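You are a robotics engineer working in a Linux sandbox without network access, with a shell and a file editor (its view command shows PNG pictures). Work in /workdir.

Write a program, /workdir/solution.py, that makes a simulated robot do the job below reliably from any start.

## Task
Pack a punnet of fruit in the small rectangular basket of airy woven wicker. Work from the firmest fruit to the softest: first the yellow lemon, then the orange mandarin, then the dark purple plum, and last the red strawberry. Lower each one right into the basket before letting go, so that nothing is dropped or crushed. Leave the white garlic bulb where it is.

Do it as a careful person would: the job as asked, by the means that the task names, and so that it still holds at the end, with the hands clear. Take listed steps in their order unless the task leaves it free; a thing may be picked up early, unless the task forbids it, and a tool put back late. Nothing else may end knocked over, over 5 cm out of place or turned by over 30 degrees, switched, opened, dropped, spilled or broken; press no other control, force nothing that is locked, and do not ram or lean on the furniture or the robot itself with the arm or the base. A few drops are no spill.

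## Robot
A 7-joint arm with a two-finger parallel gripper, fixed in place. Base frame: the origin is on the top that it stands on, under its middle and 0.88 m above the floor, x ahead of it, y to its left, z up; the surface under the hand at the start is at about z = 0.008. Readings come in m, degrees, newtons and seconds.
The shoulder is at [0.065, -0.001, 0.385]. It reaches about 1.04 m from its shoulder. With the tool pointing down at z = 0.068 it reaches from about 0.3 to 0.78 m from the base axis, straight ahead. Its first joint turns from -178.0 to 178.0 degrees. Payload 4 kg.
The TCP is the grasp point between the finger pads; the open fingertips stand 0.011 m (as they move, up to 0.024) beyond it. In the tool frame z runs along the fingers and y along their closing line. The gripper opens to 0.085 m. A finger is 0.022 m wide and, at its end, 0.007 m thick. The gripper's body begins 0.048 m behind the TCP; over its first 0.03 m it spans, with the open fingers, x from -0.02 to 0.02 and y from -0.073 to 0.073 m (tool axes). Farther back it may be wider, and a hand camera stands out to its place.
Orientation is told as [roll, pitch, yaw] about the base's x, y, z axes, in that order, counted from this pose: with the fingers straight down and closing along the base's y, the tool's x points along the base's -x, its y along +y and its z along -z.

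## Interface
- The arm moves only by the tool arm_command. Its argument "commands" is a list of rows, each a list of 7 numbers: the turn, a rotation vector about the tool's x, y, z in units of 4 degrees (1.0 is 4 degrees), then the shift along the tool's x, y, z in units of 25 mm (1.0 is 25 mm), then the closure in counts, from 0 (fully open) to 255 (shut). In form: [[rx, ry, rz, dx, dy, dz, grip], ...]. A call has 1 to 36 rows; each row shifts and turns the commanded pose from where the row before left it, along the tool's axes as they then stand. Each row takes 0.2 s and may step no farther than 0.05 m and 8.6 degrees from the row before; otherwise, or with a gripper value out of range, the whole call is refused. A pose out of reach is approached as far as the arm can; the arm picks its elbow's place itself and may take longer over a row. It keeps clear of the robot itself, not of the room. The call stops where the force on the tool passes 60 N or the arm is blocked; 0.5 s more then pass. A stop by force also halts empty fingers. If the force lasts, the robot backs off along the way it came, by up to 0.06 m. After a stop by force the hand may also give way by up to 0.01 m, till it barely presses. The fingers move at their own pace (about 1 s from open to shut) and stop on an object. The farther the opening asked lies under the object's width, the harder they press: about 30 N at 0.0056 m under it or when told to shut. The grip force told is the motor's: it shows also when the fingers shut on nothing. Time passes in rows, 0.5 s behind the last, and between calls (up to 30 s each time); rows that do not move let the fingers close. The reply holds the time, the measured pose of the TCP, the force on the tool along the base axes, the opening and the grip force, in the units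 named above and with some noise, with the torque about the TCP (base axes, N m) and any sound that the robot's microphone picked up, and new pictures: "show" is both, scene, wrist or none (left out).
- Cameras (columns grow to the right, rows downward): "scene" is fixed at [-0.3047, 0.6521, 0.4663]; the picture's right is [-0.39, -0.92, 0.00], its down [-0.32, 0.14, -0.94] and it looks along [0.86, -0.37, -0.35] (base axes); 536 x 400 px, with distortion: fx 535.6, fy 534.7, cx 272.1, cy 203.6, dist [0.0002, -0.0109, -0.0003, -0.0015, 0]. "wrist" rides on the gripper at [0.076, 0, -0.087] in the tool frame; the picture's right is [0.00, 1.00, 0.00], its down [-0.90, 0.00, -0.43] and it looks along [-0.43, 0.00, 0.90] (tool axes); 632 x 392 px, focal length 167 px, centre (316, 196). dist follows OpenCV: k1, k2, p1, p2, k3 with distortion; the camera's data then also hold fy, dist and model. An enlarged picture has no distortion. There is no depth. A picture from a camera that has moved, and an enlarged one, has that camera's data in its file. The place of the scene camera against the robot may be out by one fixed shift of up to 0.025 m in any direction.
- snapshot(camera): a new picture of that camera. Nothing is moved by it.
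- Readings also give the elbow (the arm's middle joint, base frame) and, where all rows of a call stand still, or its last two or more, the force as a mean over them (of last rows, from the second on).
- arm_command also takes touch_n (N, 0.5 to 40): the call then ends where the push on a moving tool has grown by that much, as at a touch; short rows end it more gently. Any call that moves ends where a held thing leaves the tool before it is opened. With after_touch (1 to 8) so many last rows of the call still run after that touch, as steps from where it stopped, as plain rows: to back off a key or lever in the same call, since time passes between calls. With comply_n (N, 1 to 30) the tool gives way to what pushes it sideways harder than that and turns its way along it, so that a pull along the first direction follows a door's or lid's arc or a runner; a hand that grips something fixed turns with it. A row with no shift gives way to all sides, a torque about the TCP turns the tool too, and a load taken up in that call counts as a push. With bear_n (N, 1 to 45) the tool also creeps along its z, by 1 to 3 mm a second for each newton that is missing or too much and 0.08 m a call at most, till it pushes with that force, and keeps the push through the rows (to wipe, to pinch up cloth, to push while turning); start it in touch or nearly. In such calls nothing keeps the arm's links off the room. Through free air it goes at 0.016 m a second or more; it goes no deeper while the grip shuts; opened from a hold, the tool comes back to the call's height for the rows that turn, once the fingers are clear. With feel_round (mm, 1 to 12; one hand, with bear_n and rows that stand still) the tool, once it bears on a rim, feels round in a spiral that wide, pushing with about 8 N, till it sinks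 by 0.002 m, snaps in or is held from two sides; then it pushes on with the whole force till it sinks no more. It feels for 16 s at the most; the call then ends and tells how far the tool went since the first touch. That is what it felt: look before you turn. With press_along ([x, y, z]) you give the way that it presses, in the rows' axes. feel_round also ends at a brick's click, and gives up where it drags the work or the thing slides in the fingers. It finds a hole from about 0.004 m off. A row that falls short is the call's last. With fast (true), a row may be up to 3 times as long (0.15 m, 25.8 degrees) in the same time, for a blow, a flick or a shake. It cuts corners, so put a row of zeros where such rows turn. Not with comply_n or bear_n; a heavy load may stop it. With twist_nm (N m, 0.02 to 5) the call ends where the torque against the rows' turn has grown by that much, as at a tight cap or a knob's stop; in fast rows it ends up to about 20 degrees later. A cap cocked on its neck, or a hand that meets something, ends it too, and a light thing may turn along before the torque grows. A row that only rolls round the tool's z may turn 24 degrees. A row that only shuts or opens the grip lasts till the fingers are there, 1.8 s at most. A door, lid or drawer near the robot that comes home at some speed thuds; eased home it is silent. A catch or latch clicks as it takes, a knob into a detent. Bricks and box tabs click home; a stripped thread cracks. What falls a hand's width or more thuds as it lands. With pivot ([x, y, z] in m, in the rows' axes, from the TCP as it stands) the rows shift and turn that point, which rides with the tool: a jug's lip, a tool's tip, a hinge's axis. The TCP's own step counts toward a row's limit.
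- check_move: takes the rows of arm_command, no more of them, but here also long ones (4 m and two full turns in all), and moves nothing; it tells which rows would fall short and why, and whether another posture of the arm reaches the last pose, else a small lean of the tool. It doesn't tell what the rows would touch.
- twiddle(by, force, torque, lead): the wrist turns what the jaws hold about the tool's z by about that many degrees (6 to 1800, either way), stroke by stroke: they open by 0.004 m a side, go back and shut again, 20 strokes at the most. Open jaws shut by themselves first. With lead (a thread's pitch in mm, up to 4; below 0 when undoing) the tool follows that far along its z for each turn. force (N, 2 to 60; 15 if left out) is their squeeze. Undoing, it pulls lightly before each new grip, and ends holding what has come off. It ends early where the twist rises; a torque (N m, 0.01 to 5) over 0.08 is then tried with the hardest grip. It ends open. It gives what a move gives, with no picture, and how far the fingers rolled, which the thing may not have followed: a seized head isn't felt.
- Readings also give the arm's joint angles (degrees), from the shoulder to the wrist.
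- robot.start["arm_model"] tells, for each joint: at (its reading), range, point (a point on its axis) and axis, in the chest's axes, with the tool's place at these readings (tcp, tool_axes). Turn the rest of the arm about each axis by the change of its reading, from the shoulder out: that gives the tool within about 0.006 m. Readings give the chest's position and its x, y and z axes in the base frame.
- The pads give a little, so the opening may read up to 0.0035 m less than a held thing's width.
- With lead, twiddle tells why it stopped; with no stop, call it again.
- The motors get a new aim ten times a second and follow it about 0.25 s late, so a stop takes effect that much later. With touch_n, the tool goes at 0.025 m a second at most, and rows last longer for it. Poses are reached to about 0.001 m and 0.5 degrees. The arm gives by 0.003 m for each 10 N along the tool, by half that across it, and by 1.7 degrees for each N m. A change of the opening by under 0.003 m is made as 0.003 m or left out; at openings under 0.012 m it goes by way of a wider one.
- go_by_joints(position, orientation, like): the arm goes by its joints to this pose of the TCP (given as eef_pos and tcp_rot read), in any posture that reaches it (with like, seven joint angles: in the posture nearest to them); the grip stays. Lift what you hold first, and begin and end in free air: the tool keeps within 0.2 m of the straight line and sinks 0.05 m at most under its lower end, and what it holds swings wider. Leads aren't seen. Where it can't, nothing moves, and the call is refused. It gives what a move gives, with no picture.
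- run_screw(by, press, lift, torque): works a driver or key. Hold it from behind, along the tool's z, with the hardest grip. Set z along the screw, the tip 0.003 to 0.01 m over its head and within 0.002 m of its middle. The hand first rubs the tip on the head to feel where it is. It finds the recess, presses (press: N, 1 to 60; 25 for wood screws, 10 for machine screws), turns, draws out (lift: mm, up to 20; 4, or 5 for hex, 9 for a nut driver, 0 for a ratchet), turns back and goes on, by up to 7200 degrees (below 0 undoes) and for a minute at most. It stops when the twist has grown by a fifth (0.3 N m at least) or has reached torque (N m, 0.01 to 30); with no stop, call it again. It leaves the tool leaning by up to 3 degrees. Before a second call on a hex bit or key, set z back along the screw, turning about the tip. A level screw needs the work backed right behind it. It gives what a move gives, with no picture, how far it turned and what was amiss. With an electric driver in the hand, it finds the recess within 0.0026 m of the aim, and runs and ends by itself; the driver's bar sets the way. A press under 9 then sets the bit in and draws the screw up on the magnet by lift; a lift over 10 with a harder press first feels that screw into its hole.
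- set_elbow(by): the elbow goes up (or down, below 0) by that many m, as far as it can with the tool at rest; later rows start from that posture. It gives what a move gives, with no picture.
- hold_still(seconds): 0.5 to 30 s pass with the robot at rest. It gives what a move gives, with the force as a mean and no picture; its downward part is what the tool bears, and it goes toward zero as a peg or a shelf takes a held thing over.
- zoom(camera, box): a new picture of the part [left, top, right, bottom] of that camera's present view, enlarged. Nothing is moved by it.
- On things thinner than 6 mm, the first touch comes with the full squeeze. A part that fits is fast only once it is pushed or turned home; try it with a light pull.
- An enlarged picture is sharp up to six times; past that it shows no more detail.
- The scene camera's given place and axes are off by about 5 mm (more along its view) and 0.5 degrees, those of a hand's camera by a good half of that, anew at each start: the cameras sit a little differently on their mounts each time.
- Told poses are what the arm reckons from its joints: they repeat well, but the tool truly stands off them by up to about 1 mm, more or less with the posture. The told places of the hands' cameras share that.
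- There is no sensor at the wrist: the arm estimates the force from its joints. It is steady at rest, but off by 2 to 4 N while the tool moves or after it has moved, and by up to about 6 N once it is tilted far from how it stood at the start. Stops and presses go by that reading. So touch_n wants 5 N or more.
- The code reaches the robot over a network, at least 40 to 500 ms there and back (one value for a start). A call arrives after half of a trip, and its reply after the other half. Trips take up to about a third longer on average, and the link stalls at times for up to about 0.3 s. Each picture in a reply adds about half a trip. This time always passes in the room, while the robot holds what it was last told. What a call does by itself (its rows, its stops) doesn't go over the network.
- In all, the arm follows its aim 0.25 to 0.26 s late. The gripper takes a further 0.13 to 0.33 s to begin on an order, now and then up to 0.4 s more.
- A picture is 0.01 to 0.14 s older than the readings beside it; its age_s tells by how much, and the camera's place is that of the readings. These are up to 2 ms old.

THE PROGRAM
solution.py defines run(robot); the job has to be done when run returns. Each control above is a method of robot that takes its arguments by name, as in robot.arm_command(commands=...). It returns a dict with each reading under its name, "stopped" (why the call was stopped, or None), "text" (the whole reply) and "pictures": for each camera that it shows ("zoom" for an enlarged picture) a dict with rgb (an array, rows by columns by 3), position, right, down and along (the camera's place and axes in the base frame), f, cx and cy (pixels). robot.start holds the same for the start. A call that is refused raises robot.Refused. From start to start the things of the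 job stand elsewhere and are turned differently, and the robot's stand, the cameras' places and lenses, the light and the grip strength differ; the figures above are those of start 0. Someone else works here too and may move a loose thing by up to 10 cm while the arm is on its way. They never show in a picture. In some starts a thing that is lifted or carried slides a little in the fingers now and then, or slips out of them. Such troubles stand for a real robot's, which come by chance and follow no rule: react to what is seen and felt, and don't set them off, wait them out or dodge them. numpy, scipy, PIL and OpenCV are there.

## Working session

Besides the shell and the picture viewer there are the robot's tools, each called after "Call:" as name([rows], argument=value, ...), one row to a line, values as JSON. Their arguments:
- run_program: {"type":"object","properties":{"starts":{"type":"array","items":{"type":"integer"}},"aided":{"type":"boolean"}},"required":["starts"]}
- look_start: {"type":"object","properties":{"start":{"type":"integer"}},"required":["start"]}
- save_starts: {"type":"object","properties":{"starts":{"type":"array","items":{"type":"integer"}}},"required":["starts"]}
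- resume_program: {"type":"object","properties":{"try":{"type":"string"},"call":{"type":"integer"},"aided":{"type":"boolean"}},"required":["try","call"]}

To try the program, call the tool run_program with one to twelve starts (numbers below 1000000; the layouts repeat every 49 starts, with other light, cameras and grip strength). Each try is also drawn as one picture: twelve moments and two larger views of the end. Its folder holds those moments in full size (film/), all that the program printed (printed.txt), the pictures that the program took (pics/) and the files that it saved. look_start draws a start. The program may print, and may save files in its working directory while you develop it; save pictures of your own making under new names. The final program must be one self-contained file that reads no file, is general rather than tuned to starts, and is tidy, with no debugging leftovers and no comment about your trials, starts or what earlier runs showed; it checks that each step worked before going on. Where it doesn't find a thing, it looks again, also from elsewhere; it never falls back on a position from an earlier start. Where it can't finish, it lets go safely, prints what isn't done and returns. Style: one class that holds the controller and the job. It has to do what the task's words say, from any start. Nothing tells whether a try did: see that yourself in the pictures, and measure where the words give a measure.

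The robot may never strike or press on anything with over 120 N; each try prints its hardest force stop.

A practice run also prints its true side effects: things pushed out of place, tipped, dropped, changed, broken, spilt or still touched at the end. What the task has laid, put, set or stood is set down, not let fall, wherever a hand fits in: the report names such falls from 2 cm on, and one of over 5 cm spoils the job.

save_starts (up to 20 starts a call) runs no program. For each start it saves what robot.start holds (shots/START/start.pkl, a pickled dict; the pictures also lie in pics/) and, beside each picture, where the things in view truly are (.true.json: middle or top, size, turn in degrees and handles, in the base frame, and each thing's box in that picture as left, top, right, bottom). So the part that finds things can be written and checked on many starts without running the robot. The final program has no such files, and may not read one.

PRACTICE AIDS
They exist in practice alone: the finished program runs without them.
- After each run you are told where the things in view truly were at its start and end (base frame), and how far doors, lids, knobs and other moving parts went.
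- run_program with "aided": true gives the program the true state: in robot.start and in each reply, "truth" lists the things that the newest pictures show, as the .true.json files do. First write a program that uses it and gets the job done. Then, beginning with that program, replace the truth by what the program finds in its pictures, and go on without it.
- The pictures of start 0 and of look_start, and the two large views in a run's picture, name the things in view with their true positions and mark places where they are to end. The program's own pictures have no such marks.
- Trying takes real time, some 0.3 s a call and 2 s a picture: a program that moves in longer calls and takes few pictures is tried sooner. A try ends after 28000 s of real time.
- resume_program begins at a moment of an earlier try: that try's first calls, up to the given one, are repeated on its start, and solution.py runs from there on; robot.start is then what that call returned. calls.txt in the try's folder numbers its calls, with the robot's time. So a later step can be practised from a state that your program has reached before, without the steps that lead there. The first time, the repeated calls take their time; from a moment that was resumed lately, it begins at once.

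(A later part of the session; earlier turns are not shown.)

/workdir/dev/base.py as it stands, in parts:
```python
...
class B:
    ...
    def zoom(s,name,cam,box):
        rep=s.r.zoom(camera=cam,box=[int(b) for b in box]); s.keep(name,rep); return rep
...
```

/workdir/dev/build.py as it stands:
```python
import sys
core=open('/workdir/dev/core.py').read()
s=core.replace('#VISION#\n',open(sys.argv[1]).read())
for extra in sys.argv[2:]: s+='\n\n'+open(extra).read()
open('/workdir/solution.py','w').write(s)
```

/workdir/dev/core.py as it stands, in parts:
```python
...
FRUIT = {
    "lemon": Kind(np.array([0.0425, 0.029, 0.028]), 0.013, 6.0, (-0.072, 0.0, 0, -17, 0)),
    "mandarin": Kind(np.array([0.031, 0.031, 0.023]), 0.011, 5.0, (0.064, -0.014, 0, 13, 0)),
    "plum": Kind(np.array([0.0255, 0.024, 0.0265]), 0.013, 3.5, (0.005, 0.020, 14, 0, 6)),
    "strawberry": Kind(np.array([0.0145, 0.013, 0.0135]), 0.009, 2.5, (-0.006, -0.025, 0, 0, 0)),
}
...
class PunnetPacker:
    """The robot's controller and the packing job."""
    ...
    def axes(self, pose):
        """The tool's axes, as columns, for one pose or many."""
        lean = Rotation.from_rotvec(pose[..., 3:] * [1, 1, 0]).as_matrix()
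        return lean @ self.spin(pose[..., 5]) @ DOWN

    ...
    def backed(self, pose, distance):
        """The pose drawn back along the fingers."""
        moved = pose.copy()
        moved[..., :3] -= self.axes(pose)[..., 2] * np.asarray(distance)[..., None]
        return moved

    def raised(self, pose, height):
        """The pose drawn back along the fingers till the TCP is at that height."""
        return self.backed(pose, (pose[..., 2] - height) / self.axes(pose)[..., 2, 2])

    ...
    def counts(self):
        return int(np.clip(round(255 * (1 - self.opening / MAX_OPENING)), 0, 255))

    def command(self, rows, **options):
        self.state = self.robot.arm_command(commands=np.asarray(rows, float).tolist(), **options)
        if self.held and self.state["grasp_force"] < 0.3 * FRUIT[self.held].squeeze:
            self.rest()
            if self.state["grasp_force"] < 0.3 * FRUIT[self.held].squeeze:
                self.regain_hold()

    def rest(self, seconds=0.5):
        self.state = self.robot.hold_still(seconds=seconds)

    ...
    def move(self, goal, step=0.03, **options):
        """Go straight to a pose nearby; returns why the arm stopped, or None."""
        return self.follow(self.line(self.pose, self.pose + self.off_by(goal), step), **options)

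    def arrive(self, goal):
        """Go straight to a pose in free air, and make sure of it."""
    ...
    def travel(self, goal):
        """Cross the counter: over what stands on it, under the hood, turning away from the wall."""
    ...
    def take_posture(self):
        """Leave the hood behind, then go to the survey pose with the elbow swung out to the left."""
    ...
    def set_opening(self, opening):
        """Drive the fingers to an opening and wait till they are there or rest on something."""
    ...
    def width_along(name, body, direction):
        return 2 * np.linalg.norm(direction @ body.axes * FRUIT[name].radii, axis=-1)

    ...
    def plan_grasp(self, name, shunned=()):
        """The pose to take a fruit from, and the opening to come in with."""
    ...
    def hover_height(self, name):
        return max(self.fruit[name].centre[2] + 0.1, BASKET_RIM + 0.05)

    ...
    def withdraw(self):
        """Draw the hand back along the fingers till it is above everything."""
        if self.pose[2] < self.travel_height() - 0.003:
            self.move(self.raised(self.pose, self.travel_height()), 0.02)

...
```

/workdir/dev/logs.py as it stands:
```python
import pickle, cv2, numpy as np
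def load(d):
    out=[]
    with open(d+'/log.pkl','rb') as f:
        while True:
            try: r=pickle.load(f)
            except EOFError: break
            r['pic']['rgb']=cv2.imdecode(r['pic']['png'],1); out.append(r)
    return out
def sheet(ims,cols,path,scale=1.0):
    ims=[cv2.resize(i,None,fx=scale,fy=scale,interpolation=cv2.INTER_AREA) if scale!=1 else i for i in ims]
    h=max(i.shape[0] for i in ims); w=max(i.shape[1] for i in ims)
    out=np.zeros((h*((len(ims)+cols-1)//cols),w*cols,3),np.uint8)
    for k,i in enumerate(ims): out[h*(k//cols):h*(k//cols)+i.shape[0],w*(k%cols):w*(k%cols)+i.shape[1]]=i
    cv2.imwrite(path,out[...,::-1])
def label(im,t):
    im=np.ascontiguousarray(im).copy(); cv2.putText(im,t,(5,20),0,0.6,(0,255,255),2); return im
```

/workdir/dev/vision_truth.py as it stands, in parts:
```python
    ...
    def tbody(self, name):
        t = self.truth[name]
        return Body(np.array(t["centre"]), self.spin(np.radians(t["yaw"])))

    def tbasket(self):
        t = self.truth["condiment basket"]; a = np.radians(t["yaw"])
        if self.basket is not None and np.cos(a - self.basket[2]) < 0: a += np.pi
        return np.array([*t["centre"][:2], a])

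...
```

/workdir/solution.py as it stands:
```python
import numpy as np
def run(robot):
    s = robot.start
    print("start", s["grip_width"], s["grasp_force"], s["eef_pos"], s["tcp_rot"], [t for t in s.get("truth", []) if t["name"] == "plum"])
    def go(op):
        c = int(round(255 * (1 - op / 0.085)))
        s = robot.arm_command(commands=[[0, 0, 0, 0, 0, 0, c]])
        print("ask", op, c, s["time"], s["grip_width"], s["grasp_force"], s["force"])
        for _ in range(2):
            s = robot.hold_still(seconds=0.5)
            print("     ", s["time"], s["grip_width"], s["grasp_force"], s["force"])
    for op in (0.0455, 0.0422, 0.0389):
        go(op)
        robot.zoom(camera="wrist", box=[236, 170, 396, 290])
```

View /workdir/pics/m.png

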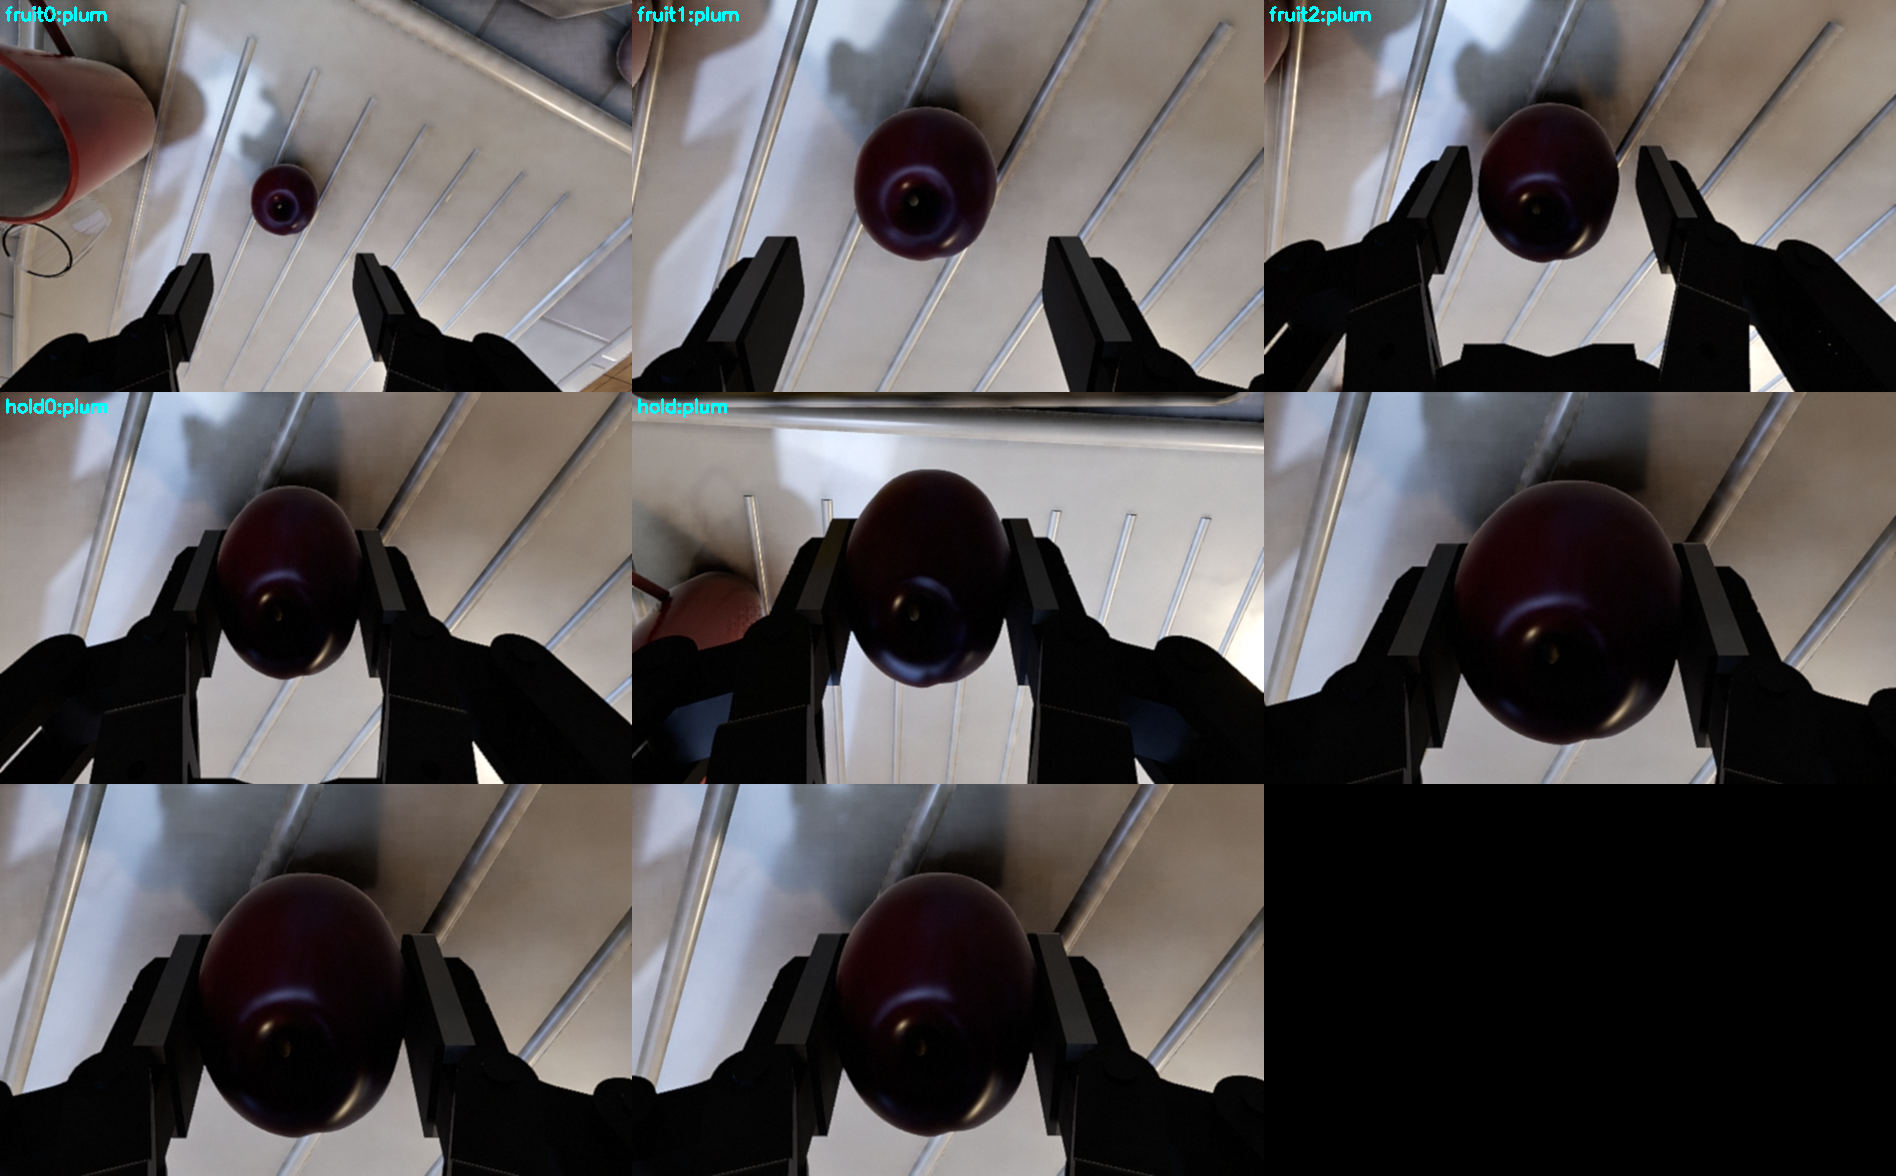

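```bash
cd /workdir; python3 - <<'E'
import sys; sys.path.insert(0,'/workdir/dev')
from logs import *
for d in ['009_start0','011_start1','011_start3','011_start5','011_start8','011_start12','011_start18']:
    L=load('/workdir/runs/'+d)
    for r in L:
        if r['tag'].startswith('hold0'):
            n=r['tag'].split(':')[1]; t=[t for t in r['truth'] if t['name']==n][0]
            e=[t for t in L[-1]['truth'] if t['name']==n]
            rel=(np.degrees(r['pose'][5])-t['yaw']+90)%180-90
            print(d,n,'rel yaw %4.0f'%rel,'asked %.4f'%r['opening'],r['state']['grip_width'],r['state']['grasp_force'],t['size'],e and e[0]['size'])
E
grep -h -i -E "under|ask" runs/006_start*/printed.txt runs/007*/printed.txt | head -80
```

```text
009_start0 lemon rel yaw    0 asked 0.0540 0.0561 6.3 [0.085, 0.058, 0.056] [0.085, 0.058, 0.056]
009_start0 mandarin rel yaw   47 asked 0.0552 0.0583 11.4 [0.062, 0.062, 0.046] [0.062, 0.062, 0.046]
009_start0 plum rel yaw   79 asked 0.0448 0.0471 7.5 [0.051, 0.048, 0.053] [0.051, 0.048, 0.053]
009_start0 strawberry rel yaw  -81 asked 0.0267 0.0279 2.5 [0.029, 0.026, 0.027] [0.029, 0.026, 0.027]
011_start1 lemon rel yaw   -1 asked 0.0507 0.0553 12.8 [0.085, 0.058, 0.056] [0.085, 0.058, 0.056]
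011_start1 mandarin rel yaw  -34 asked 0.0552 0.0588 9.4 [0.062, 0.062, 0.046] [0.062, 0.062, 0.046]
011_start1 plum rel yaw   83 asked 0.0449 0.0479 8.0 [0.051, 0.048, 0.053] [0.051, 0.048, 0.053]
011_start1 strawberry rel yaw   30 asked 0.0245 0.0259 2.5 [0.029, 0.026, 0.027] [0.029, 0.026, 0.027]
011_start3 lemon rel yaw   -0 asked 0.0507 0.0548 15.2 [0.085, 0.058, 0.056] [0.085, 0.058, 0.056]
011_start3 mandarin rel yaw   39 asked 0.0585 0.0592 5.5 [0.062, 0.062, 0.046] [0.062, 0.062, 0.046]
011_start3 plum rel yaw  -40 asked 0.0434 0.0452 4.6 [0.051, 0.048, 0.053] [0.051, 0.048, 0.053]
011_start3 strawberry rel yaw  -57 asked 0.0259 0.0272 3.4 [0.029, 0.026, 0.027] [0.029, 0.026, 0.027]
011_start5 lemon rel yaw   -0 asked 0.0540 0.056 6.4 [0.085, 0.058, 0.056] [0.085, 0.058, 0.056]
011_start5 mandarin rel yaw  -90 asked 0.0585 0.06 5.8 [0.062, 0.062, 0.046] [0.062, 0.062, 0.046]
011_start5 plum rel yaw  -14 asked 0.0388 0.0395 5.0 [0.051, 0.048, 0.053] [0.051, 0.048, 0.053]
011_start5 strawberry rel yaw   -7 asked 0.0238 0.0253 5.8 [0.029, 0.026, 0.027] [0.029, 0.026, 0.027]
011_start8 lemon rel yaw    0 asked 0.0507 0.0548 16.9 [0.085, 0.058, 0.056] [0.085, 0.058, 0.056]
011_start8 mandarin rel yaw   23 asked 0.0552 0.0583 13.9 [0.062, 0.062, 0.046] [0.062, 0.062, 0.046]
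011_start8 plum rel yaw  -67 asked 0.0478 0.0495 4.9 [0.051, 0.048, 0.053] [0.051, 0.048, 0.053]
011_start8 strawberry rel yaw  -31 asked 0.0212 0.0229 4.6 [0.029, 0.026, 0.027] [0.029, 0.026, 0.027]
011_start12 lemon rel yaw   -0 asked 0.0507 0.0549 15.6 [0.085, 0.058, 0.056] [0.085, 0.058, 0.056]
011_start12 mandarin rel yaw   -2 asked 0.0585 0.0609 5.5 [0.062, 0.062, 0.046] [0.062, 0.062, 0.046]
011_start12 plum rel yaw  -34 asked 0.0396 0.0411 5.9 [0.051, 0.048, 0.053] [0.051, 0.048, 0.053]
011_start12 strawberry rel yaw   86 asked 0.0267 0.0279 2.7 [0.029, 0.026, 0.027] [0.029, 0.026, 0.027]
011_start18 lemon rel yaw   -0 asked 0.0507 0.0558 10.3 [0.085, 0.058, 0.056] [0.085, 0.058, 0.056]
011_start18 mandarin rel yaw   14 asked 0.0552 0.0595 8.1 [0.062, 0.062, 0.046] [0.062, 0.062, 0.046]
011_start18 plum rel yaw   59 asked 0.0442 0.0479 5.5 [0.051, 0.048, 0.053] [0.051, 0.048, 0.053]
011_start18 strawberry rel yaw   70 asked 0.0231 0.0258 5.6 [0.029, 0.026, 0.027] [0.029, 0.026, 0.027]
go [0.54   0.135  0.0138] -> [0.5396, 0.1355, 0.0223] [0.1, -0.1, -85.2] F [-0.1, 0.4, 2.1] stopped in row 15: the force on the tool changed by as much as was asked; the commanded pose now lies on the row's line, as far along as the tool got [50.9, 76.1, 63.8, 97.0, -78.0, 62.9, 134.8] [0.3258, 0.3119, 0.48] t 102.6
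go [0.4    0.45   0.0188] -> [0.4002, 0.4505, 0.0263] [0.0, 0.1, -84.9] F [-0.7, 1.1, 3.8] stopped in row 16: the force on the tool changed by as much as was asked; the commanded pose now lies on the row's line, as far along as the tool got [83.9, 79.1, 65.7, 81.9, -74.9, 68.1, 87.8] [0.1131, 0.411, 0.459] t 111.4
```

```bash
cd /workdir; for d in 006_start0 006_start2 006_start4 006_start5 006_start9 006_start11; do echo == $d; grep -v "^go" runs/$d/printed.txt | cut -c1-200 | head -24; done; sed -n '/def run/,$p' runs/006_start0/solution.py | head -60
```

```text
== 006_start0
0.002 lemon 0.056 (0.0704, 0.0) (0.0592, 0.0) (0.0573, 2.1) (0.0573, 2.0) (0.0573, 1.8) (0.0573, 2.0) rise 0.0003
0.002 mandarin 0.06 (0.0747, 0.1) (0.0595, 0.1) (0.0595, 0.0) (0.0595, 0.1) (0.0595, 0.0) (0.0595, 0.0) rise -0.0285
0.002 plum 0.046 (0.0601, 0.1) (0.0468, 1.1) (0.0468, 1.8) (0.0468, 1.2) (0.0468, 1.3) (0.0468, 1.1) rise 0.0003
0.002 strawberry 0.024 (0.0384, 0.0) (0.0335, 0.0) (0.0239, 0.4) (0.0239, 0.3) (0.0239, 0.2) (0.0239, 0.4) rise -0.0002
== 006_start2
0.003 lemon 0.055 (0.0706, 0.1) (0.0562, 5.6) (0.0562, 5.4) (0.0562, 6.1) (0.0562, 5.5) (0.0562, 5.0) rise 0.0
0.003 mandarin 0.059 (0.0745, 0.0) (0.0605, 5.6) (0.0605, 5.8) (0.0605, 5.7) (0.0605, 5.3) (0.0605, 5.2) rise 0.0003
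0.003 plum 0.045 (0.0601, 0.1) (0.0461, 2.7) (0.0461, 3.2) (0.0461, 3.4) (0.0461, 2.5) (0.0461, 3.4) rise -0.001
0.003 strawberry 0.023 (0.0385, 0.1) (0.0245, 4.5) (0.0245, 4.7) (0.0245, 5.2) (0.0245, 5.1) (0.0245, 4.7) rise 0.0001
== 006_start4
0.004 lemon 0.054 (0.0704, 0.0) (0.0561, 5.4) (0.0561, 4.9) (0.0561, 5.3) (0.0561, 5.3) (0.0561, 4.9) rise -0.0002
0.004 mandarin 0.058 (0.0747, 0.1) (0.0601, 7.6) (0.0601, 7.2) (0.0601, 8.1) (0.0601, 7.3) (0.0601, 7.7) rise -0.0001
0.004 plum 0.044 (0.0605, 0.0) (0.0459, 3.5) (0.0459, 4.0) (0.0459, 3.9) (0.0459, 3.6) (0.0459, 3.7) rise 0.0004
0.004 strawberry 0.022 (0.0384, 0.0) (0.0245, 5.7) (0.0245, 5.6) (0.0245, 6.0) (0.0245, 6.2) (0.0245, 5.8) rise 0.0003
== 006_start5
0.005 lemon 0.053 (0.0705, 0.0) (0.0557, 7.5) (0.0553, 10.5) (0.0553, 10.2) (0.0553, 9.7) (0.0553, 10.0) rise -0.0011
0.005 mandarin 0.057 (0.0745, 0.0) (0.0597, 10.5) (0.0597, 10.9) (0.0597, 10.4) (0.0597, 9.7) (0.0597, 9.6) rise 0.0003
0.005 plum 0.043 (0.0608, 0.0) (0.0452, 6.0) (0.0452, 6.9) (0.0452, 5.8) (0.0452, 6.3) (0.0452, 6.2) rise -0.0007
0.005 strawberry 0.021 (0.0384, 0.0) (0.0213, 0.0) (0.0213, 0.0) (0.0213, 0.1) (0.0213, 0.1) (0.0213, 0.0) rise -0.099
== 006_start9
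0.006 lemon 0.052 (0.0704, 0.1) (0.0552, 11.5) (0.0552, 11.2) (0.0552, 11.5) (0.0552, 10.9) (0.0552, 10.5) rise -0.0012
0.006 mandarin 0.056 (0.0744, 0.0) (0.0592, 11.3) (0.0592, 11.3) (0.0592, 11.9) (0.0592, 11.2) (0.0592, 11.1) rise 0.0004
0.006 plum 0.042 (0.0605, 0.0) (0.0449, 8.4) (0.0449, 9.0) (0.0449, 9.3) (0.0449, 8.9) (0.0449, 8.4) rise -0.0013
0.006 strawberry 0.02 (0.0376, 0.0) (0.0196, 0.1) (0.0196, 0.1) (0.0196, 0.1) (0.0196, 0.1) (0.0196, 0.0) rise -0.0298
== 006_start11
0.0075 lemon 0.0503 (0.0704, 0.0) (0.0552, 13.0) (0.0552, 13.0) (0.0552, 12.9) (0.0547, 12.6) (0.0547, 12.3) rise -0.0014
0.0075 mandarin 0.0543 (0.0741, 0.1) (0.0592, 13.9) (0.0592, 13.7) (0.0592, 14.0) (0.0592, 13.4) (0.0592, 13.2) rise 0.0001
0.0075 plum 0.0403 (0.0601, 0.1) (0.0444, 10.6) (0.0444, 10.4) (0.0444, 10.6) (0.0444, 10.7) (0.0444, 10.7) rise -0.0009
0.0075 strawberry 0.0183 (0.0384, 0.0) (0.0237, 14.2) (0.0237, 14.4) (0.0237, 14.3) (0.0237, 14.4) (0.0237, 13.8) rise -0.0008
def run(robot):
    b=B(robot); K=Kin(robot.start)
    def go(*a,**k):
        with contextlib.redirect_stdout(io.StringIO()): b.go(*a,**k)
    lev={(0.182,0.5119):0.002,(0.3589,0.1126):0.003,(0.4691,0.2168):0.004,(0.3691,0.0729):0.005,(0.3663,0.3208):0.006,(0.3258,0.3259):0.0075}
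    key=min(lev,key=lambda k:np.hypot(k[0]-b.p[0],k[1]-b.p[1])); d=lev[key]
    go([0.33,0.42,0.28],[0,0,0])
    q,e=K.ik(np.array([0.33,0.42,0.25]),rot_of([0,0,-90]),np.radians(60),np.radians([70,55,50,90,-50,70,150]))
    b.last=robot.go_by_joints(position=[0.33,0.42,0.25],orientation=[0,0,-90],like=[float(v) for v in np.degrees(q)])
    T={t['name']:t for t in b.snap('a','wrist')['truth']}
    rd=lambda: (b.last['grip_width'],b.last['grasp_force'])
    for n,w in (('lemon',0.058),('mandarin',0.062),('plum',0.048),('strawberry',0.026)):
        t=T[n]; c=np.array(t['centre']); yaw=(t['yaw']+180)%180-180
        go(c+[0,0,0.12],[0,0,yaw])
        c=np.array(b.truth(n,b.snap(n,'wrist'))['centre'])
        go(c+[0,0,0.12],[0,0,yaw])
        tip=0.011+np.sqrt(0.05715**2-(0.0376-(0.085-w)/2)**2)-0.043
        z=max(c[2]-0.013,0.012)+tip
        b.grip=int(round(255*(1-(w+0.012)/0.085)))
        go([c[0],c[1],z],[0,0,yaw],step=0.02)
        b.grip=int(round(255*(1-(w-d)/0.085))); out=[rd()]
        b.cmd([[0]*6+[b.grip]]); out.append(rd())
        for k in range(2): b.last=robot.hold_still(seconds=0.5); out.append(rd())
        go([c[0],c[1],z+0.03],[0,0,yaw],step=0.02); out.append(rd())
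        b.last=robot.hold_still(seconds=4); out.append(rd())
        print(d,n,round(0.085*(1-b.grip/255),4),*out,'rise',round(b.truth(n,b.snap(n,'wrist'))['centre'][2]-c[2]-(b.p[2]-z),4))
        go([c[0],c[1],z+0.001],[0,0,yaw],step=0.02)
        b.grip=int(round(255*(1-(w+0.012)/0.085))); b.cmd([[0]*6+[b.grip]])
        go(c+[0,0,0.12],[0,0,yaw])
```

```bash
cd /workdir; cat > solution.py <<'E'
import numpy as np, os, cv2
def run(robot):
    k = int(open("/workdir/dev/counter").read()); open("/workdir/dev/counter", "w").write(str(k + 1))
    plans = [(0.052, 0.0485, 0.0452), (0.0505, 0.0452), (0.0465,), (0.0445,), (0.0435,), (0.0505, 0.0435)]
    def width():
        im = robot.zoom(camera="wrist", box=[236, 150, 396, 270])["pictures"]["zoom"]["rgb"].astype(float)
        m = cv2.morphologyEx((im[..., 1] < 45).astype(np.uint8), cv2.MORPH_OPEN, np.ones((9, 9)))
        n, lab, st, _ = cv2.connectedComponentsWithStats(m)
        rows = lab[170:230] == lab[200, im.shape[1] // 2]
        return rows.sum(1).max()
    def go(op, n=1):
        c = int(round(255 * (1 - op / 0.085)))
        s = robot.arm_command(commands=[[0, 0, 0, 0, 0, 0, c]]); out = [(s["grip_width"], s["grasp_force"])]
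        for _ in range(n):
            s = robot.hold_still(seconds=0.5); out.append((s["grip_width"], s["grasp_force"]))
        print("ask", op, out); return c
    w0 = width()
    for op in plans[k]: c = go(op, 2)
    s = robot.arm_command(commands=[[0, 0, 0, 0, 0, -0.4, c]] * 2, show="wrist")
    print("lifted", s["grip_width"], s["grasp_force"], [t["centre"] for t in s["truth"] if t["name"] == "plum"], s["stopped"])
    s = robot.arm_command(commands=[[0, 0, 0, 0, 0, 0.4, c]] * 2)
    go(0.063)
    print("width px", w0, width())
E
echo 0 > dev/counter
```

```text
(no output)
```

Call:
resume_program(try="011_start5", call=65, aided=true)

```text
start 5: the program ran to its end; ended at 102 s after 15 calls; force stops 0; side effects: none; picture: runs/013_start5/film.png
truly, at the start (base frame, m): lemon middle [0.314, 0.611, 0.036], turned -127.0 degrees; condiment basket middle [0.484, 0.196, 0.035], turned 3.0 degrees; mandarin middle [0.381, 0.388, 0.031], turned -167.0 degrees; plum middle [0.481, 0.415, 0.035], turned 126.0 degrees; strawberry middle [0.535, 0.664, 0.021], turned 61.0 degrees; toaster lever middle [0.359, -0.187, 0.157], slid to -0.0 (shut 0.0, open 0.076); toaster middle [0.379, -0.163, 0.125], turned -40.0 degrees; garlic middle [0.3, 0.23, 0.023], turned -90.0 degrees; toaster board middle [0.365, -0.18, 0.015], turned -130.0 degrees
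truly, at the end (base frame, m): lemon middle [0.549, 0.207, 0.032], turned 99.0 degrees; condiment basket middle [0.484, 0.196, 0.035], turned 3.0 degrees; mandarin middle [0.417, 0.207, 0.027], turned -180.0 degrees; plum middle [0.48, 0.416, 0.035], turned 128.0 degrees; strawberry middle [0.535, 0.664, 0.021], turned 61.0 degrees; red mug middle [0.619, 0.395, 0.058], turned -60.0 degrees; small glass middle [0.62, 0.5, 0.036], turned -90.0 degrees; garlic middle [0.3, 0.23, 0.023], turned -90.0 degrees
truly, parts that move: toaster lever slides from 0 (shut) to 76 (open) mm: -0 at the start, -0 to -0 on the way, -0 at the end
ask 0.052 [(0.0524, 0.0), (0.0524, 0.1), (0.0524, 0.0)]
ask 0.0485 [(0.0485, 0.1), (0.0485, 0.0), (0.0485, 0.0)]
ask 0.0452 [(0.0456, 0.4), (0.0456, 0.6), (0.0456, 0.2)]
lifted 0.0456 0.1 [[0.48, 0.417, 0.035]] None
ask 0.063 [(0.0636, 0.0), (0.0636, 0.0)]
width px 204 195
```

Call:
resume_program(try="011_start5", call=65, aided=true)

```text
start 5: the program ran to its end; ended at 98 s after 12 calls; force stops 0; side effects: none; picture: runs/014_start5/film.png
truly, at the start (base frame, m): lemon middle [0.314, 0.611, 0.036], turned -127.0 degrees; condiment basket middle [0.484, 0.196, 0.035], turned 3.0 degrees; mandarin middle [0.381, 0.388, 0.031], turned -167.0 degrees; plum middle [0.481, 0.415, 0.035], turned 126.0 degrees; strawberry middle [0.535, 0.664, 0.021], turned 61.0 degrees; toaster lever middle [0.359, -0.187, 0.157], slid to -0.0 (shut 0.0, open 0.076); toaster middle [0.379, -0.163, 0.125], turned -40.0 degrees; garlic middle [0.3, 0.23, 0.023], turned -90.0 degrees; toaster board middle [0.365, -0.18, 0.015], turned -130.0 degrees
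truly, at the end (base frame, m): lemon middle [0.549, 0.207, 0.032], turned 99.0 degrees; condiment basket middle [0.484, 0.196, 0.035], turned 3.0 degrees; mandarin middle [0.417, 0.207, 0.027], turned -180.0 degrees; plum middle [0.48, 0.415, 0.035], turned 129.0 degrees; strawberry middle [0.535, 0.664, 0.021], turned 61.0 degrees; red mug middle [0.619, 0.395, 0.058], turned -60.0 degrees; small glass middle [0.62, 0.5, 0.036], turned -90.0 degrees; garlic middle [0.3, 0.23, 0.023], turned -90.0 degrees
truly, parts that move: toaster lever slides from 0 (shut) to 76 (open) mm: -0 at the start, -0 to -0 on the way, -0 at the end
ask 0.0505 [(0.0503, 0.0), (0.0503, 0.1), (0.0503, 0.0)]
ask 0.0452 [(0.0456, 0.1), (0.0456, 0.1), (0.0456, 0.4)]
lifted 0.0456 0.0 [[0.48, 0.416, 0.035]] None
ask 0.063 [(0.0636, 0.0), (0.0636, 0.1)]
width px 204 200
```

Call:
resume_program(try="011_start5", call=65, aided=true)

```text
start 5: the program ran to its end; ended at 95 s after 9 calls; force stops 0; side effects: none; picture: runs/015_start5/film.png
truly, at the start (base frame, m): lemon middle [0.314, 0.611, 0.036], turned -127.0 degrees; condiment basket middle [0.484, 0.196, 0.035], turned 3.0 degrees; mandarin middle [0.381, 0.388, 0.031], turned -167.0 degrees; plum middle [0.481, 0.415, 0.035], turned 126.0 degrees; strawberry middle [0.535, 0.664, 0.021], turned 61.0 degrees; toaster lever middle [0.359, -0.187, 0.157], slid to -0.0 (shut 0.0, open 0.076); toaster middle [0.379, -0.163, 0.125], turned -40.0 degrees; garlic middle [0.3, 0.23, 0.023], turned -90.0 degrees; toaster board middle [0.365, -0.18, 0.015], turned -130.0 degrees
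truly, at the end (base frame, m): lemon middle [0.549, 0.207, 0.032], turned 99.0 degrees; condiment basket middle [0.484, 0.196, 0.035], turned 3.0 degrees; mandarin middle [0.417, 0.207, 0.027], turned -180.0 degrees; plum middle [0.48, 0.414, 0.035], turned 128.0 degrees; strawberry middle [0.535, 0.664, 0.021], turned 61.0 degrees; red mug middle [0.619, 0.395, 0.058], turned -60.0 degrees; small glass middle [0.62, 0.5, 0.036], turned -90.0 degrees; garlic middle [0.3, 0.23, 0.023], turned -90.0 degrees
truly, parts that move: toaster lever slides from 0 (shut) to 76 (open) mm: -0 at the start, -0 to -0 on the way, -0 at the end
ask 0.0465 [(0.0467, 0.1), (0.0467, 0.2), (0.0467, 0.1)]
lifted 0.0467 0.1 [[0.481, 0.415, 0.035]] None
ask 0.063 [(0.0636, 0.1), (0.0636, 0.1)]
width px 204 202
```

Call:
resume_program(try="011_start5", call=65, aided=true)

```text
start 5: the program ran to its end; ended at 95 s after 9 calls; force stops 0; side effects: none; picture: runs/016_start5/film.png
truly, at the start (base frame, m): lemon middle [0.314, 0.611, 0.036], turned -127.0 degrees; condiment basket middle [0.484, 0.196, 0.035], turned 3.0 degrees; mandarin middle [0.381, 0.388, 0.031], turned -167.0 degrees; plum middle [0.481, 0.415, 0.035], turned 126.0 degrees; strawberry middle [0.535, 0.664, 0.021], turned 61.0 degrees; toaster lever middle [0.359, -0.187, 0.157], slid to -0.0 (shut 0.0, open 0.076); toaster middle [0.379, -0.163, 0.125], turned -40.0 degrees; garlic middle [0.3, 0.23, 0.023], turned -90.0 degrees; toaster board middle [0.365, -0.18, 0.015], turned -130.0 degrees
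truly, at the end (base frame, m): lemon middle [0.549, 0.207, 0.032], turned 99.0 degrees; condiment basket middle [0.484, 0.196, 0.035], turned 3.0 degrees; mandarin middle [0.417, 0.207, 0.027], turned -180.0 degrees; plum middle [0.486, 0.4, 0.034], turned 149.0 degrees; strawberry middle [0.535, 0.664, 0.021], turned 61.0 degrees; red mug middle [0.619, 0.395, 0.058], turned -60.0 degrees; small glass middle [0.62, 0.5, 0.036], turned -90.0 degrees; garlic middle [0.3, 0.23, 0.023], turned -90.0 degrees
truly, parts that move: toaster lever slides from 0 (shut) to 76 (open) mm: -0 at the start, -0 to -0 on the way, -0 at the end
ask 0.0445 [(0.0452, 1.3), (0.0452, 1.1), (0.0452, 1.4)]
lifted 0.0448 1.0 [[0.481, 0.414, 0.052]] None
ask 0.063 [(0.0633, 0.1), (0.0633, 0.1)]
width px 204 234
```

Call:
resume_program(try="011_start5", call=65, aided=true)

```text
start 5: the program ran to its end; ended at 96 s after 9 calls; force stops 0; side effects: plum broken; picture: runs/017_start5/film.png
truly, at the start (base frame, m): lemon middle [0.314, 0.611, 0.036], turned -127.0 degrees; condiment basket middle [0.484, 0.196, 0.035], turned 3.0 degrees; mandarin middle [0.381, 0.388, 0.031], turned -167.0 degrees; plum middle [0.481, 0.415, 0.035], turned 126.0 degrees; strawberry middle [0.535, 0.664, 0.021], turned 61.0 degrees; toaster lever middle [0.359, -0.187, 0.157], slid to -0.0 (shut 0.0, open 0.076); toaster middle [0.379, -0.163, 0.125], turned -40.0 degrees; garlic middle [0.3, 0.23, 0.023], turned -90.0 degrees; toaster board middle [0.365, -0.18, 0.015], turned -130.0 degrees
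truly, at the end (base frame, m): lemon middle [0.549, 0.207, 0.032], turned 99.0 degrees; condiment basket middle [0.484, 0.196, 0.035], turned 3.0 degrees; mandarin middle [0.417, 0.207, 0.027], turned -180.0 degrees; plum middle [0.48, 0.414, 0.035], turned 127.0 degrees; strawberry middle [0.535, 0.664, 0.021], turned 61.0 degrees; red mug middle [0.619, 0.395, 0.058], turned -60.0 degrees; small glass middle [0.62, 0.5, 0.036], turned -90.0 degrees; garlic middle [0.3, 0.23, 0.023], turned -90.0 degrees
truly, parts that move: toaster lever slides from 0 (shut) to 76 (open) mm: -0 at the start, -0 to -0 on the way, -0 at the end
ask 0.0435 [(0.0435, 0.0), (0.0435, 0.1), (0.0435, 0.0)]
lifted 0.0435 0.1 [[0.48, 0.414, 0.035]] None
ask 0.063 [(0.0629, 0.1), (0.0629, 0.1)]
width px 204 187
```

```bash
cd /workdir; cat > solution.py <<'E'
import numpy as np
def run(robot):
    cnt = lambda op: int(round(255 * (1 - op / 0.085)))
    rd = lambda s: "%.4f/%4.1f" % (s["grip_width"], s["grasp_force"])
    sign = 1
    for ask in (0.056, 0.053):
        for op in np.arange(0.085, 0.0595, -0.0025):
            robot.arm_command(commands=[[0, 0, 0, 0, 0, 0, cnt(op)]]); s0 = robot.hold_still(seconds=0.5)
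            sign = -sign
            s1 = robot.arm_command(commands=[[0, 0, 0, 0, 0, 0.02 * sign, cnt(ask)]])
            s2 = robot.hold_still(seconds=0.5); s3 = robot.hold_still(seconds=0.5)
            print(ask, rd(s0), "%.1f" % (s1["time"] - s0["time"]), rd(s1), rd(s2), rd(s3))
    robot.arm_command(commands=[[0, 0, 0, 0, 0, 0, 0]])
E
sed -n 12,20p runs/011_start5/calls.txt | tr '\n' ';'
```

```text
12 21.0 s arm_command;13 21.2 s zoom;14 23.5 s arm_command;15 24.7 s hold_still;16 24.8 s zoom;17 26.8 s arm_command;18 28.1 s set_elbow;19 32.6 s arm_command;20 32.8 s zoom;
```

Call:
resume_program(try="011_start5", call=14)

```text
start 5: the program ran to its end; ended at 175 s after 111 calls; force stops 0; side effects: none; picture: runs/018_start5/film.png
truly, at the start (base frame, m): lemon middle [0.314, 0.611, 0.036], turned -127.0 degrees; condiment basket middle [0.484, 0.196, 0.035], turned 3.0 degrees; mandarin middle [0.381, 0.388, 0.031], turned -167.0 degrees; plum middle [0.481, 0.415, 0.035], turned 126.0 degrees; strawberry middle [0.535, 0.664, 0.021], turned 61.0 degrees; toaster lever middle [0.359, -0.187, 0.157], slid to -0.0 (shut 0.0, open 0.076); toaster middle [0.379, -0.163, 0.125], turned -40.0 degrees; garlic middle [0.3, 0.23, 0.023], turned -90.0 degrees; toaster board middle [0.365, -0.18, 0.015], turned -130.0 degrees
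truly, at the end (base frame, m): lemon middle [0.315, 0.611, 0.036], turned -125.0 degrees; condiment basket middle [0.484, 0.196, 0.035], turned 3.0 degrees; mandarin middle [0.381, 0.388, 0.031], turned -167.0 degrees; plum middle [0.481, 0.415, 0.035], turned 126.0 degrees; strawberry middle [0.535, 0.664, 0.021], turned 61.0 degrees; red mug middle [0.619, 0.395, 0.058], turned -60.0 degrees; sink plug middle [0.24, 0.965, 0.021], turned -90.0 degrees; garlic middle [0.3, 0.23, 0.023], turned -90.0 degrees
truly, parts that move: toaster lever slides from 0 (shut) to 76 (open) mm: -0 at the start, -0 to -0 on the way, -0 at the end
0.056 0.0851/ 0.1 2.4 0.0572/ 2.7 0.0568/ 1.6 0.0568/ 1.8
0.056 0.0828/ 0.0 1.4 0.0568/ 3.0 0.0568/ 2.3 0.0568/ 2.6
0.056 0.0804/ 0.0 2.2 0.0572/ 1.9 0.0568/ 1.9 0.0568/ 3.0
0.056 0.0775/ 0.0 2.2 0.0568/ 2.9 0.0568/ 2.0 0.0568/ 2.7
0.056 0.0756/ 0.0 1.2 0.0547/21.0 0.0568/ 1.4 0.0568/ 1.6
0.056 0.0728/ 0.0 1.2 0.0568/ 2.9 0.0568/ 2.7 0.0568/ 3.0
0.056 0.0705/ 0.1 1.4 0.0540/26.4 0.0568/ 2.2 0.0568/ 2.1
0.056 0.0676/ 0.1 2.4 0.0572/ 2.0 0.0568/ 1.8 0.0568/ 2.2
0.056 0.0648/ 0.1 1.3 0.0568/ 2.2 0.0568/ 2.4 0.0568/ 3.0
0.056 0.0623/ 0.0 2.0 0.0568/ 0.6 0.0572/ 1.4 0.0572/ 1.0
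0.056 0.0600/ 0.1 1.4 0.0568/ 2.3 0.0568/ 1.9 0.0568/ 2.1
0.053 0.0851/ 0.1 2.7 0.0553/10.1 0.0553/ 9.9 0.0553/10.6
0.053 0.0825/ 0.0 1.6 0.0547/12.9 0.0553/11.5 0.0553/10.2
0.053 0.0804/ 0.1 2.6 0.0553/10.2 0.0553/11.0 0.0553/10.6
0.053 0.0771/ 0.0 2.5 0.0623/ 0.1 0.0557/ 9.0 0.0553/ 9.8
0.053 0.0756/ 0.0 2.1 0.0553/ 9.4 0.0553/ 9.7 0.0553/ 9.8
0.053 0.0724/ 0.1 2.0 0.0553/ 9.4 0.0553/ 9.5 0.0553/ 9.2
0.053 0.0705/ 0.0 2.0 0.0557/ 7.7 0.0553/10.8 0.0553/10.5
0.053 0.0676/ 0.0 1.9 0.0553/12.0 0.0553/10.4 0.0553/ 9.8
0.053 0.0652/ 0.1 2.2 0.0553/ 9.3 0.0553/ 9.8 0.0553/ 9.5
0.053 0.0623/ 0.2 2.0 0.0553/ 9.4 0.0553/ 9.0 0.0553/ 9.2
0.053 0.0604/ 0.1 1.9 0.0553/ 9.4 0.0553/ 9.7 0.0553/ 9.3
```

```bash
cd /workdir; cat > solution.py <<'E'
import numpy as np
def run(robot):
    cnt = lambda op: int(round(255 * (1 - op / 0.085)))
    rd = lambda s: "%.1f/%2.0f" % (1000 * s["grip_width"], s["grasp_force"])
    for ask in (0.056, 0.053, 0.0595):
        for op in (0.0725, 0.064):
            for n in range(1, 6):
                out = []
                for rep in range(6):
                    robot.arm_command(commands=[[0, 0, 0, 0, 0, 0, cnt(op)]]); s0 = robot.hold_still(seconds=0.5)
                    rows = [[0, 0, 0, 0, 0, -0.08, cnt(op)]] + [[0, 0, 0, 0, 0, 0.08 if k % 2 == 0 else -0.08, cnt(ask)] for k in range(n)]
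                    if n % 2 == 0: rows = [[0, 0, 0, 0, 0, 0.08, cnt(op)]] + rows
                    s1 = robot.arm_command(commands=rows)
                    out.append(rd(s1))
                print(ask, op, n, "%.1f" % (s1["time"] - s0["time"]), *out)
    robot.arm_command(commands=[[0, 0, 0, 0, 0, 0, 0]])
E
```

```text
(no output)
```

Call:
resume_program(try="011_start5", call=14)

```text
start 5: the program ran to its end; ended at 789 s after 541 calls; force stops 0; side effects: none; picture: runs/019_start5/film.png
truly, at the start (base frame, m): lemon middle [0.314, 0.611, 0.036], turned -127.0 degrees; condiment basket middle [0.484, 0.196, 0.035], turned 3.0 degrees; mandarin middle [0.381, 0.388, 0.031], turned -167.0 degrees; plum middle [0.481, 0.415, 0.035], turned 126.0 degrees; strawberry middle [0.535, 0.664, 0.021], turned 61.0 degrees; toaster lever middle [0.359, -0.187, 0.157], slid to -0.0 (shut 0.0, open 0.076); toaster middle [0.379, -0.163, 0.125], turned -40.0 degrees; garlic middle [0.3, 0.23, 0.023], turned -90.0 degrees; toaster board middle [0.365, -0.18, 0.015], turned -130.0 degrees
truly, at the end (base frame, m): lemon middle [0.314, 0.614, 0.036], turned -119.0 degrees; condiment basket middle [0.484, 0.196, 0.035], turned 3.0 degrees; mandarin middle [0.381, 0.388, 0.031], turned -167.0 degrees; plum middle [0.481, 0.415, 0.035], turned 126.0 degrees; strawberry middle [0.535, 0.664, 0.021], turned 61.0 degrees; sink plug middle [0.24, 0.965, 0.021], turned -90.0 degrees; red mug middle [0.619, 0.395, 0.058], turned -60.0 degrees; garlic middle [0.3, 0.23, 0.023], turned -90.0 degrees
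truly, parts that move: toaster lever slides from 0 (shut) to 76 (open) mm: -0 at the start, -0 to -0 on the way, -0 at the end
0.056 0.0725 1 1.6 54.3/26 54.0/26 56.8/ 2 54.3/25 54.0/26 54.0/28
0.056 0.0725 2 2.2 56.8/ 2 59.3/ 0 56.8/ 3 56.8/ 1 56.4/ 2 56.8/ 2
0.056 0.0725 3 1.6 57.2/ 1 56.8/ 2 56.8/ 1 56.8/ 2 56.8/ 1 56.8/ 2
0.056 0.0725 4 1.9 56.8/ 1 56.4/ 0 56.8/ 0 56.4/ 0 56.8/ 0 56.8/ 0
0.056 0.0725 5 1.9 56.8/ 0 56.8/ 0 56.8/ 0 56.8/ 0 56.8/ 0 56.0/ 2
0.056 0.064 1 1.6 56.4/ 1 56.4/ 0 56.4/ 1 56.4/ 0 56.4/ 0 56.4/ 0
0.056 0.064 2 1.5 56.4/ 0 56.4/ 0 56.8/ 0 56.8/ 0 56.8/ 0 56.8/ 0
0.056 0.064 3 1.5 56.8/ 0 56.8/ 0 56.8/ 0 56.0/ 1 56.4/ 1 56.4/ 0
0.056 0.064 4 1.9 56.4/ 0 56.4/ 0 56.4/ 0 56.4/ 0 56.4/ 0 56.8/ 0
0.056 0.064 5 1.9 56.8/ 0 56.8/ 0 56.8/ 0 56.8/ 0 56.0/ 2 56.4/ 1
0.053 0.0725 1 1.6 54.0/15 54.0/14 54.3/ 9 54.7/ 6 54.0/13 54.7/ 7
0.053 0.0725 2 1.4 52.8/34 54.7/ 7 53.2/29 53.2/28 54.0/13 54.3/11
0.053 0.0725 3 1.4 54.3/ 8 54.7/ 6 54.0/14 54.0/14 54.7/ 6 54.0/14
0.053 0.0725 4 2.4 54.7/ 7 54.7/ 6 54.0/15 54.3/ 8 54.3/11 54.3/ 6
0.053 0.0725 5 2.6 55.7/ 8 54.7/ 9 54.7/ 6 61.9/ 1 54.7/ 6 55.7/ 8
0.053 0.064 1 1.6 54.7/ 7 54.7/ 8 54.0/14 54.3/ 3 54.7/ 6 54.0/14
0.053 0.064 2 1.5 53.6/18 54.0/14 54.7/ 6 52.8/34 54.7/ 6 54.3/ 9
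0.053 0.064 3 2.3 54.7/ 6 57.6/ 0 54.7/ 7 54.7/ 8 54.3/16 54.7/ 7
0.053 0.064 4 2.6 62.9/ 0 53.2/28 54.7/ 5 55.7/ 9 52.8/32 53.2/ 0
0.053 0.064 5 2.5 56.0/ 8 54.7/ 6 54.7/ 4 54.7/ 7 59.3/ 2 55.7/ 9
0.0595 0.0725 1 1.6 59.7/ 0 59.7/ 0 59.7/ 0 59.7/ 0 59.7/ 0 59.7/ 0
0.0595 0.0725 2 1.5 59.7/ 0 59.7/ 0 59.7/ 0 59.7/ 0 59.7/ 0 59.7/ 0
0.0595 0.0725 3 1.5 59.7/ 0 59.7/ 0 59.7/ 0 59.7/ 0 59.7/ 0 59.7/ 0
0.0595 0.0725 4 1.9 59.7/ 0 59.7/ 0 59.7/ 0 59.7/ 0 59.7/ 0 59.7/ 0
0.0595 0.0725 5 1.9 59.7/ 0 59.7/ 0 59.7/ 0 59.7/ 0 59.7/ 0 59.7/ 0
0.0595 0.064 1 1.6 59.7/ 0 59.7/ 0 59.7/ 0 59.7/ 0 59.7/ 0 59.7/ 0
0.0595 0.064 2 1.4 59.7/ 0 59.7/ 0 59.7/ 0 59.7/ 0 59.7/ 0 60.0/ 0
0.0595 0.064 3 1.5 59.7/ 0 60.0/ 0 60.0/ 0 59.7/ 0 59.7/ 0 59.7/ 0
0.0595 0.064 4 1.9 60.0/ 0 60.0/ 0 60.0/ 0 60.0/ 0 60.0/ 0 60.0/ 0
0.0595 0.064 5 1.8 60.0/ 0 60.0/ 0 60.0/ 0 60.0/ 0 60.0/ 0 60.0/ 0
```

```bash
cd /workdir; ls runs | tail -4; cat > dev/x2.py <<'E'
def run(robot):
    k = int(open("/workdir/dev/counter").read()); open("/workdir/dev/counter", "w").write(str(k + 1))
    errs = eval(open("/workdir/dev/errs").read()); err = errs[k % len(errs)] / 1000
    p = PunnetPacker(robot); p.take_posture()
    rd = lambda s: "%.1f/%.0f" % (1000 * s["grip_width"], s["grasp_force"])
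    def see():
        p.truth = {t["name"]: t for t in robot.snapshot(camera="wrist")["truth"]}
    see(); p.basket = p.tbasket(); p.mug = np.array([0.619, 0.395])
    for n in FRUIT: p.fruit[n] = p.tbody(n)
    for n in ("mandarin", "plum", "strawberry"):
        for _ in range(4):
            grasp, opening = p.plan_grasp(n); p.opening = opening
            p.withdraw(); p.travel(p.raised(grasp, p.hover_height(n))); p.arrive(p.backed(grasp, 0.05))
            see(); old = p.fruit[n]; p.fruit[n] = p.tbody(n)
            if np.linalg.norm(old.centre - p.fruit[n].centre) < 0.002: break
        p.move(grasp, 0.012)
        w = p.width_along(n, p.fruit[n], p.axes(p.pose)[:, 1]); out = []
        for rep in range(4):
            p.opening = w - err; t = p.state["time"]
            p.command([[0] * 6 + [p.counts()]]); a = rd(p.state); t = p.state["time"] - t
            p.rest(1.0); out.append("%s>%s(%.1f)" % (a, rd(p.state), t))
            p.set_opening(opening)
        print("ERR", err * 1000, n[:5], "w %.1f ask %.1f" % (1000 * w, 1000 * (w - err)), *out)
    p.withdraw()
E
echo 0 > dev/counter; echo "[5,6.5,8]" > dev/errs; python3 dev/build.py dev/vision_truth.py dev/x2.py
```

```text
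016_start5
017_start5
018_start5
019_start5
```

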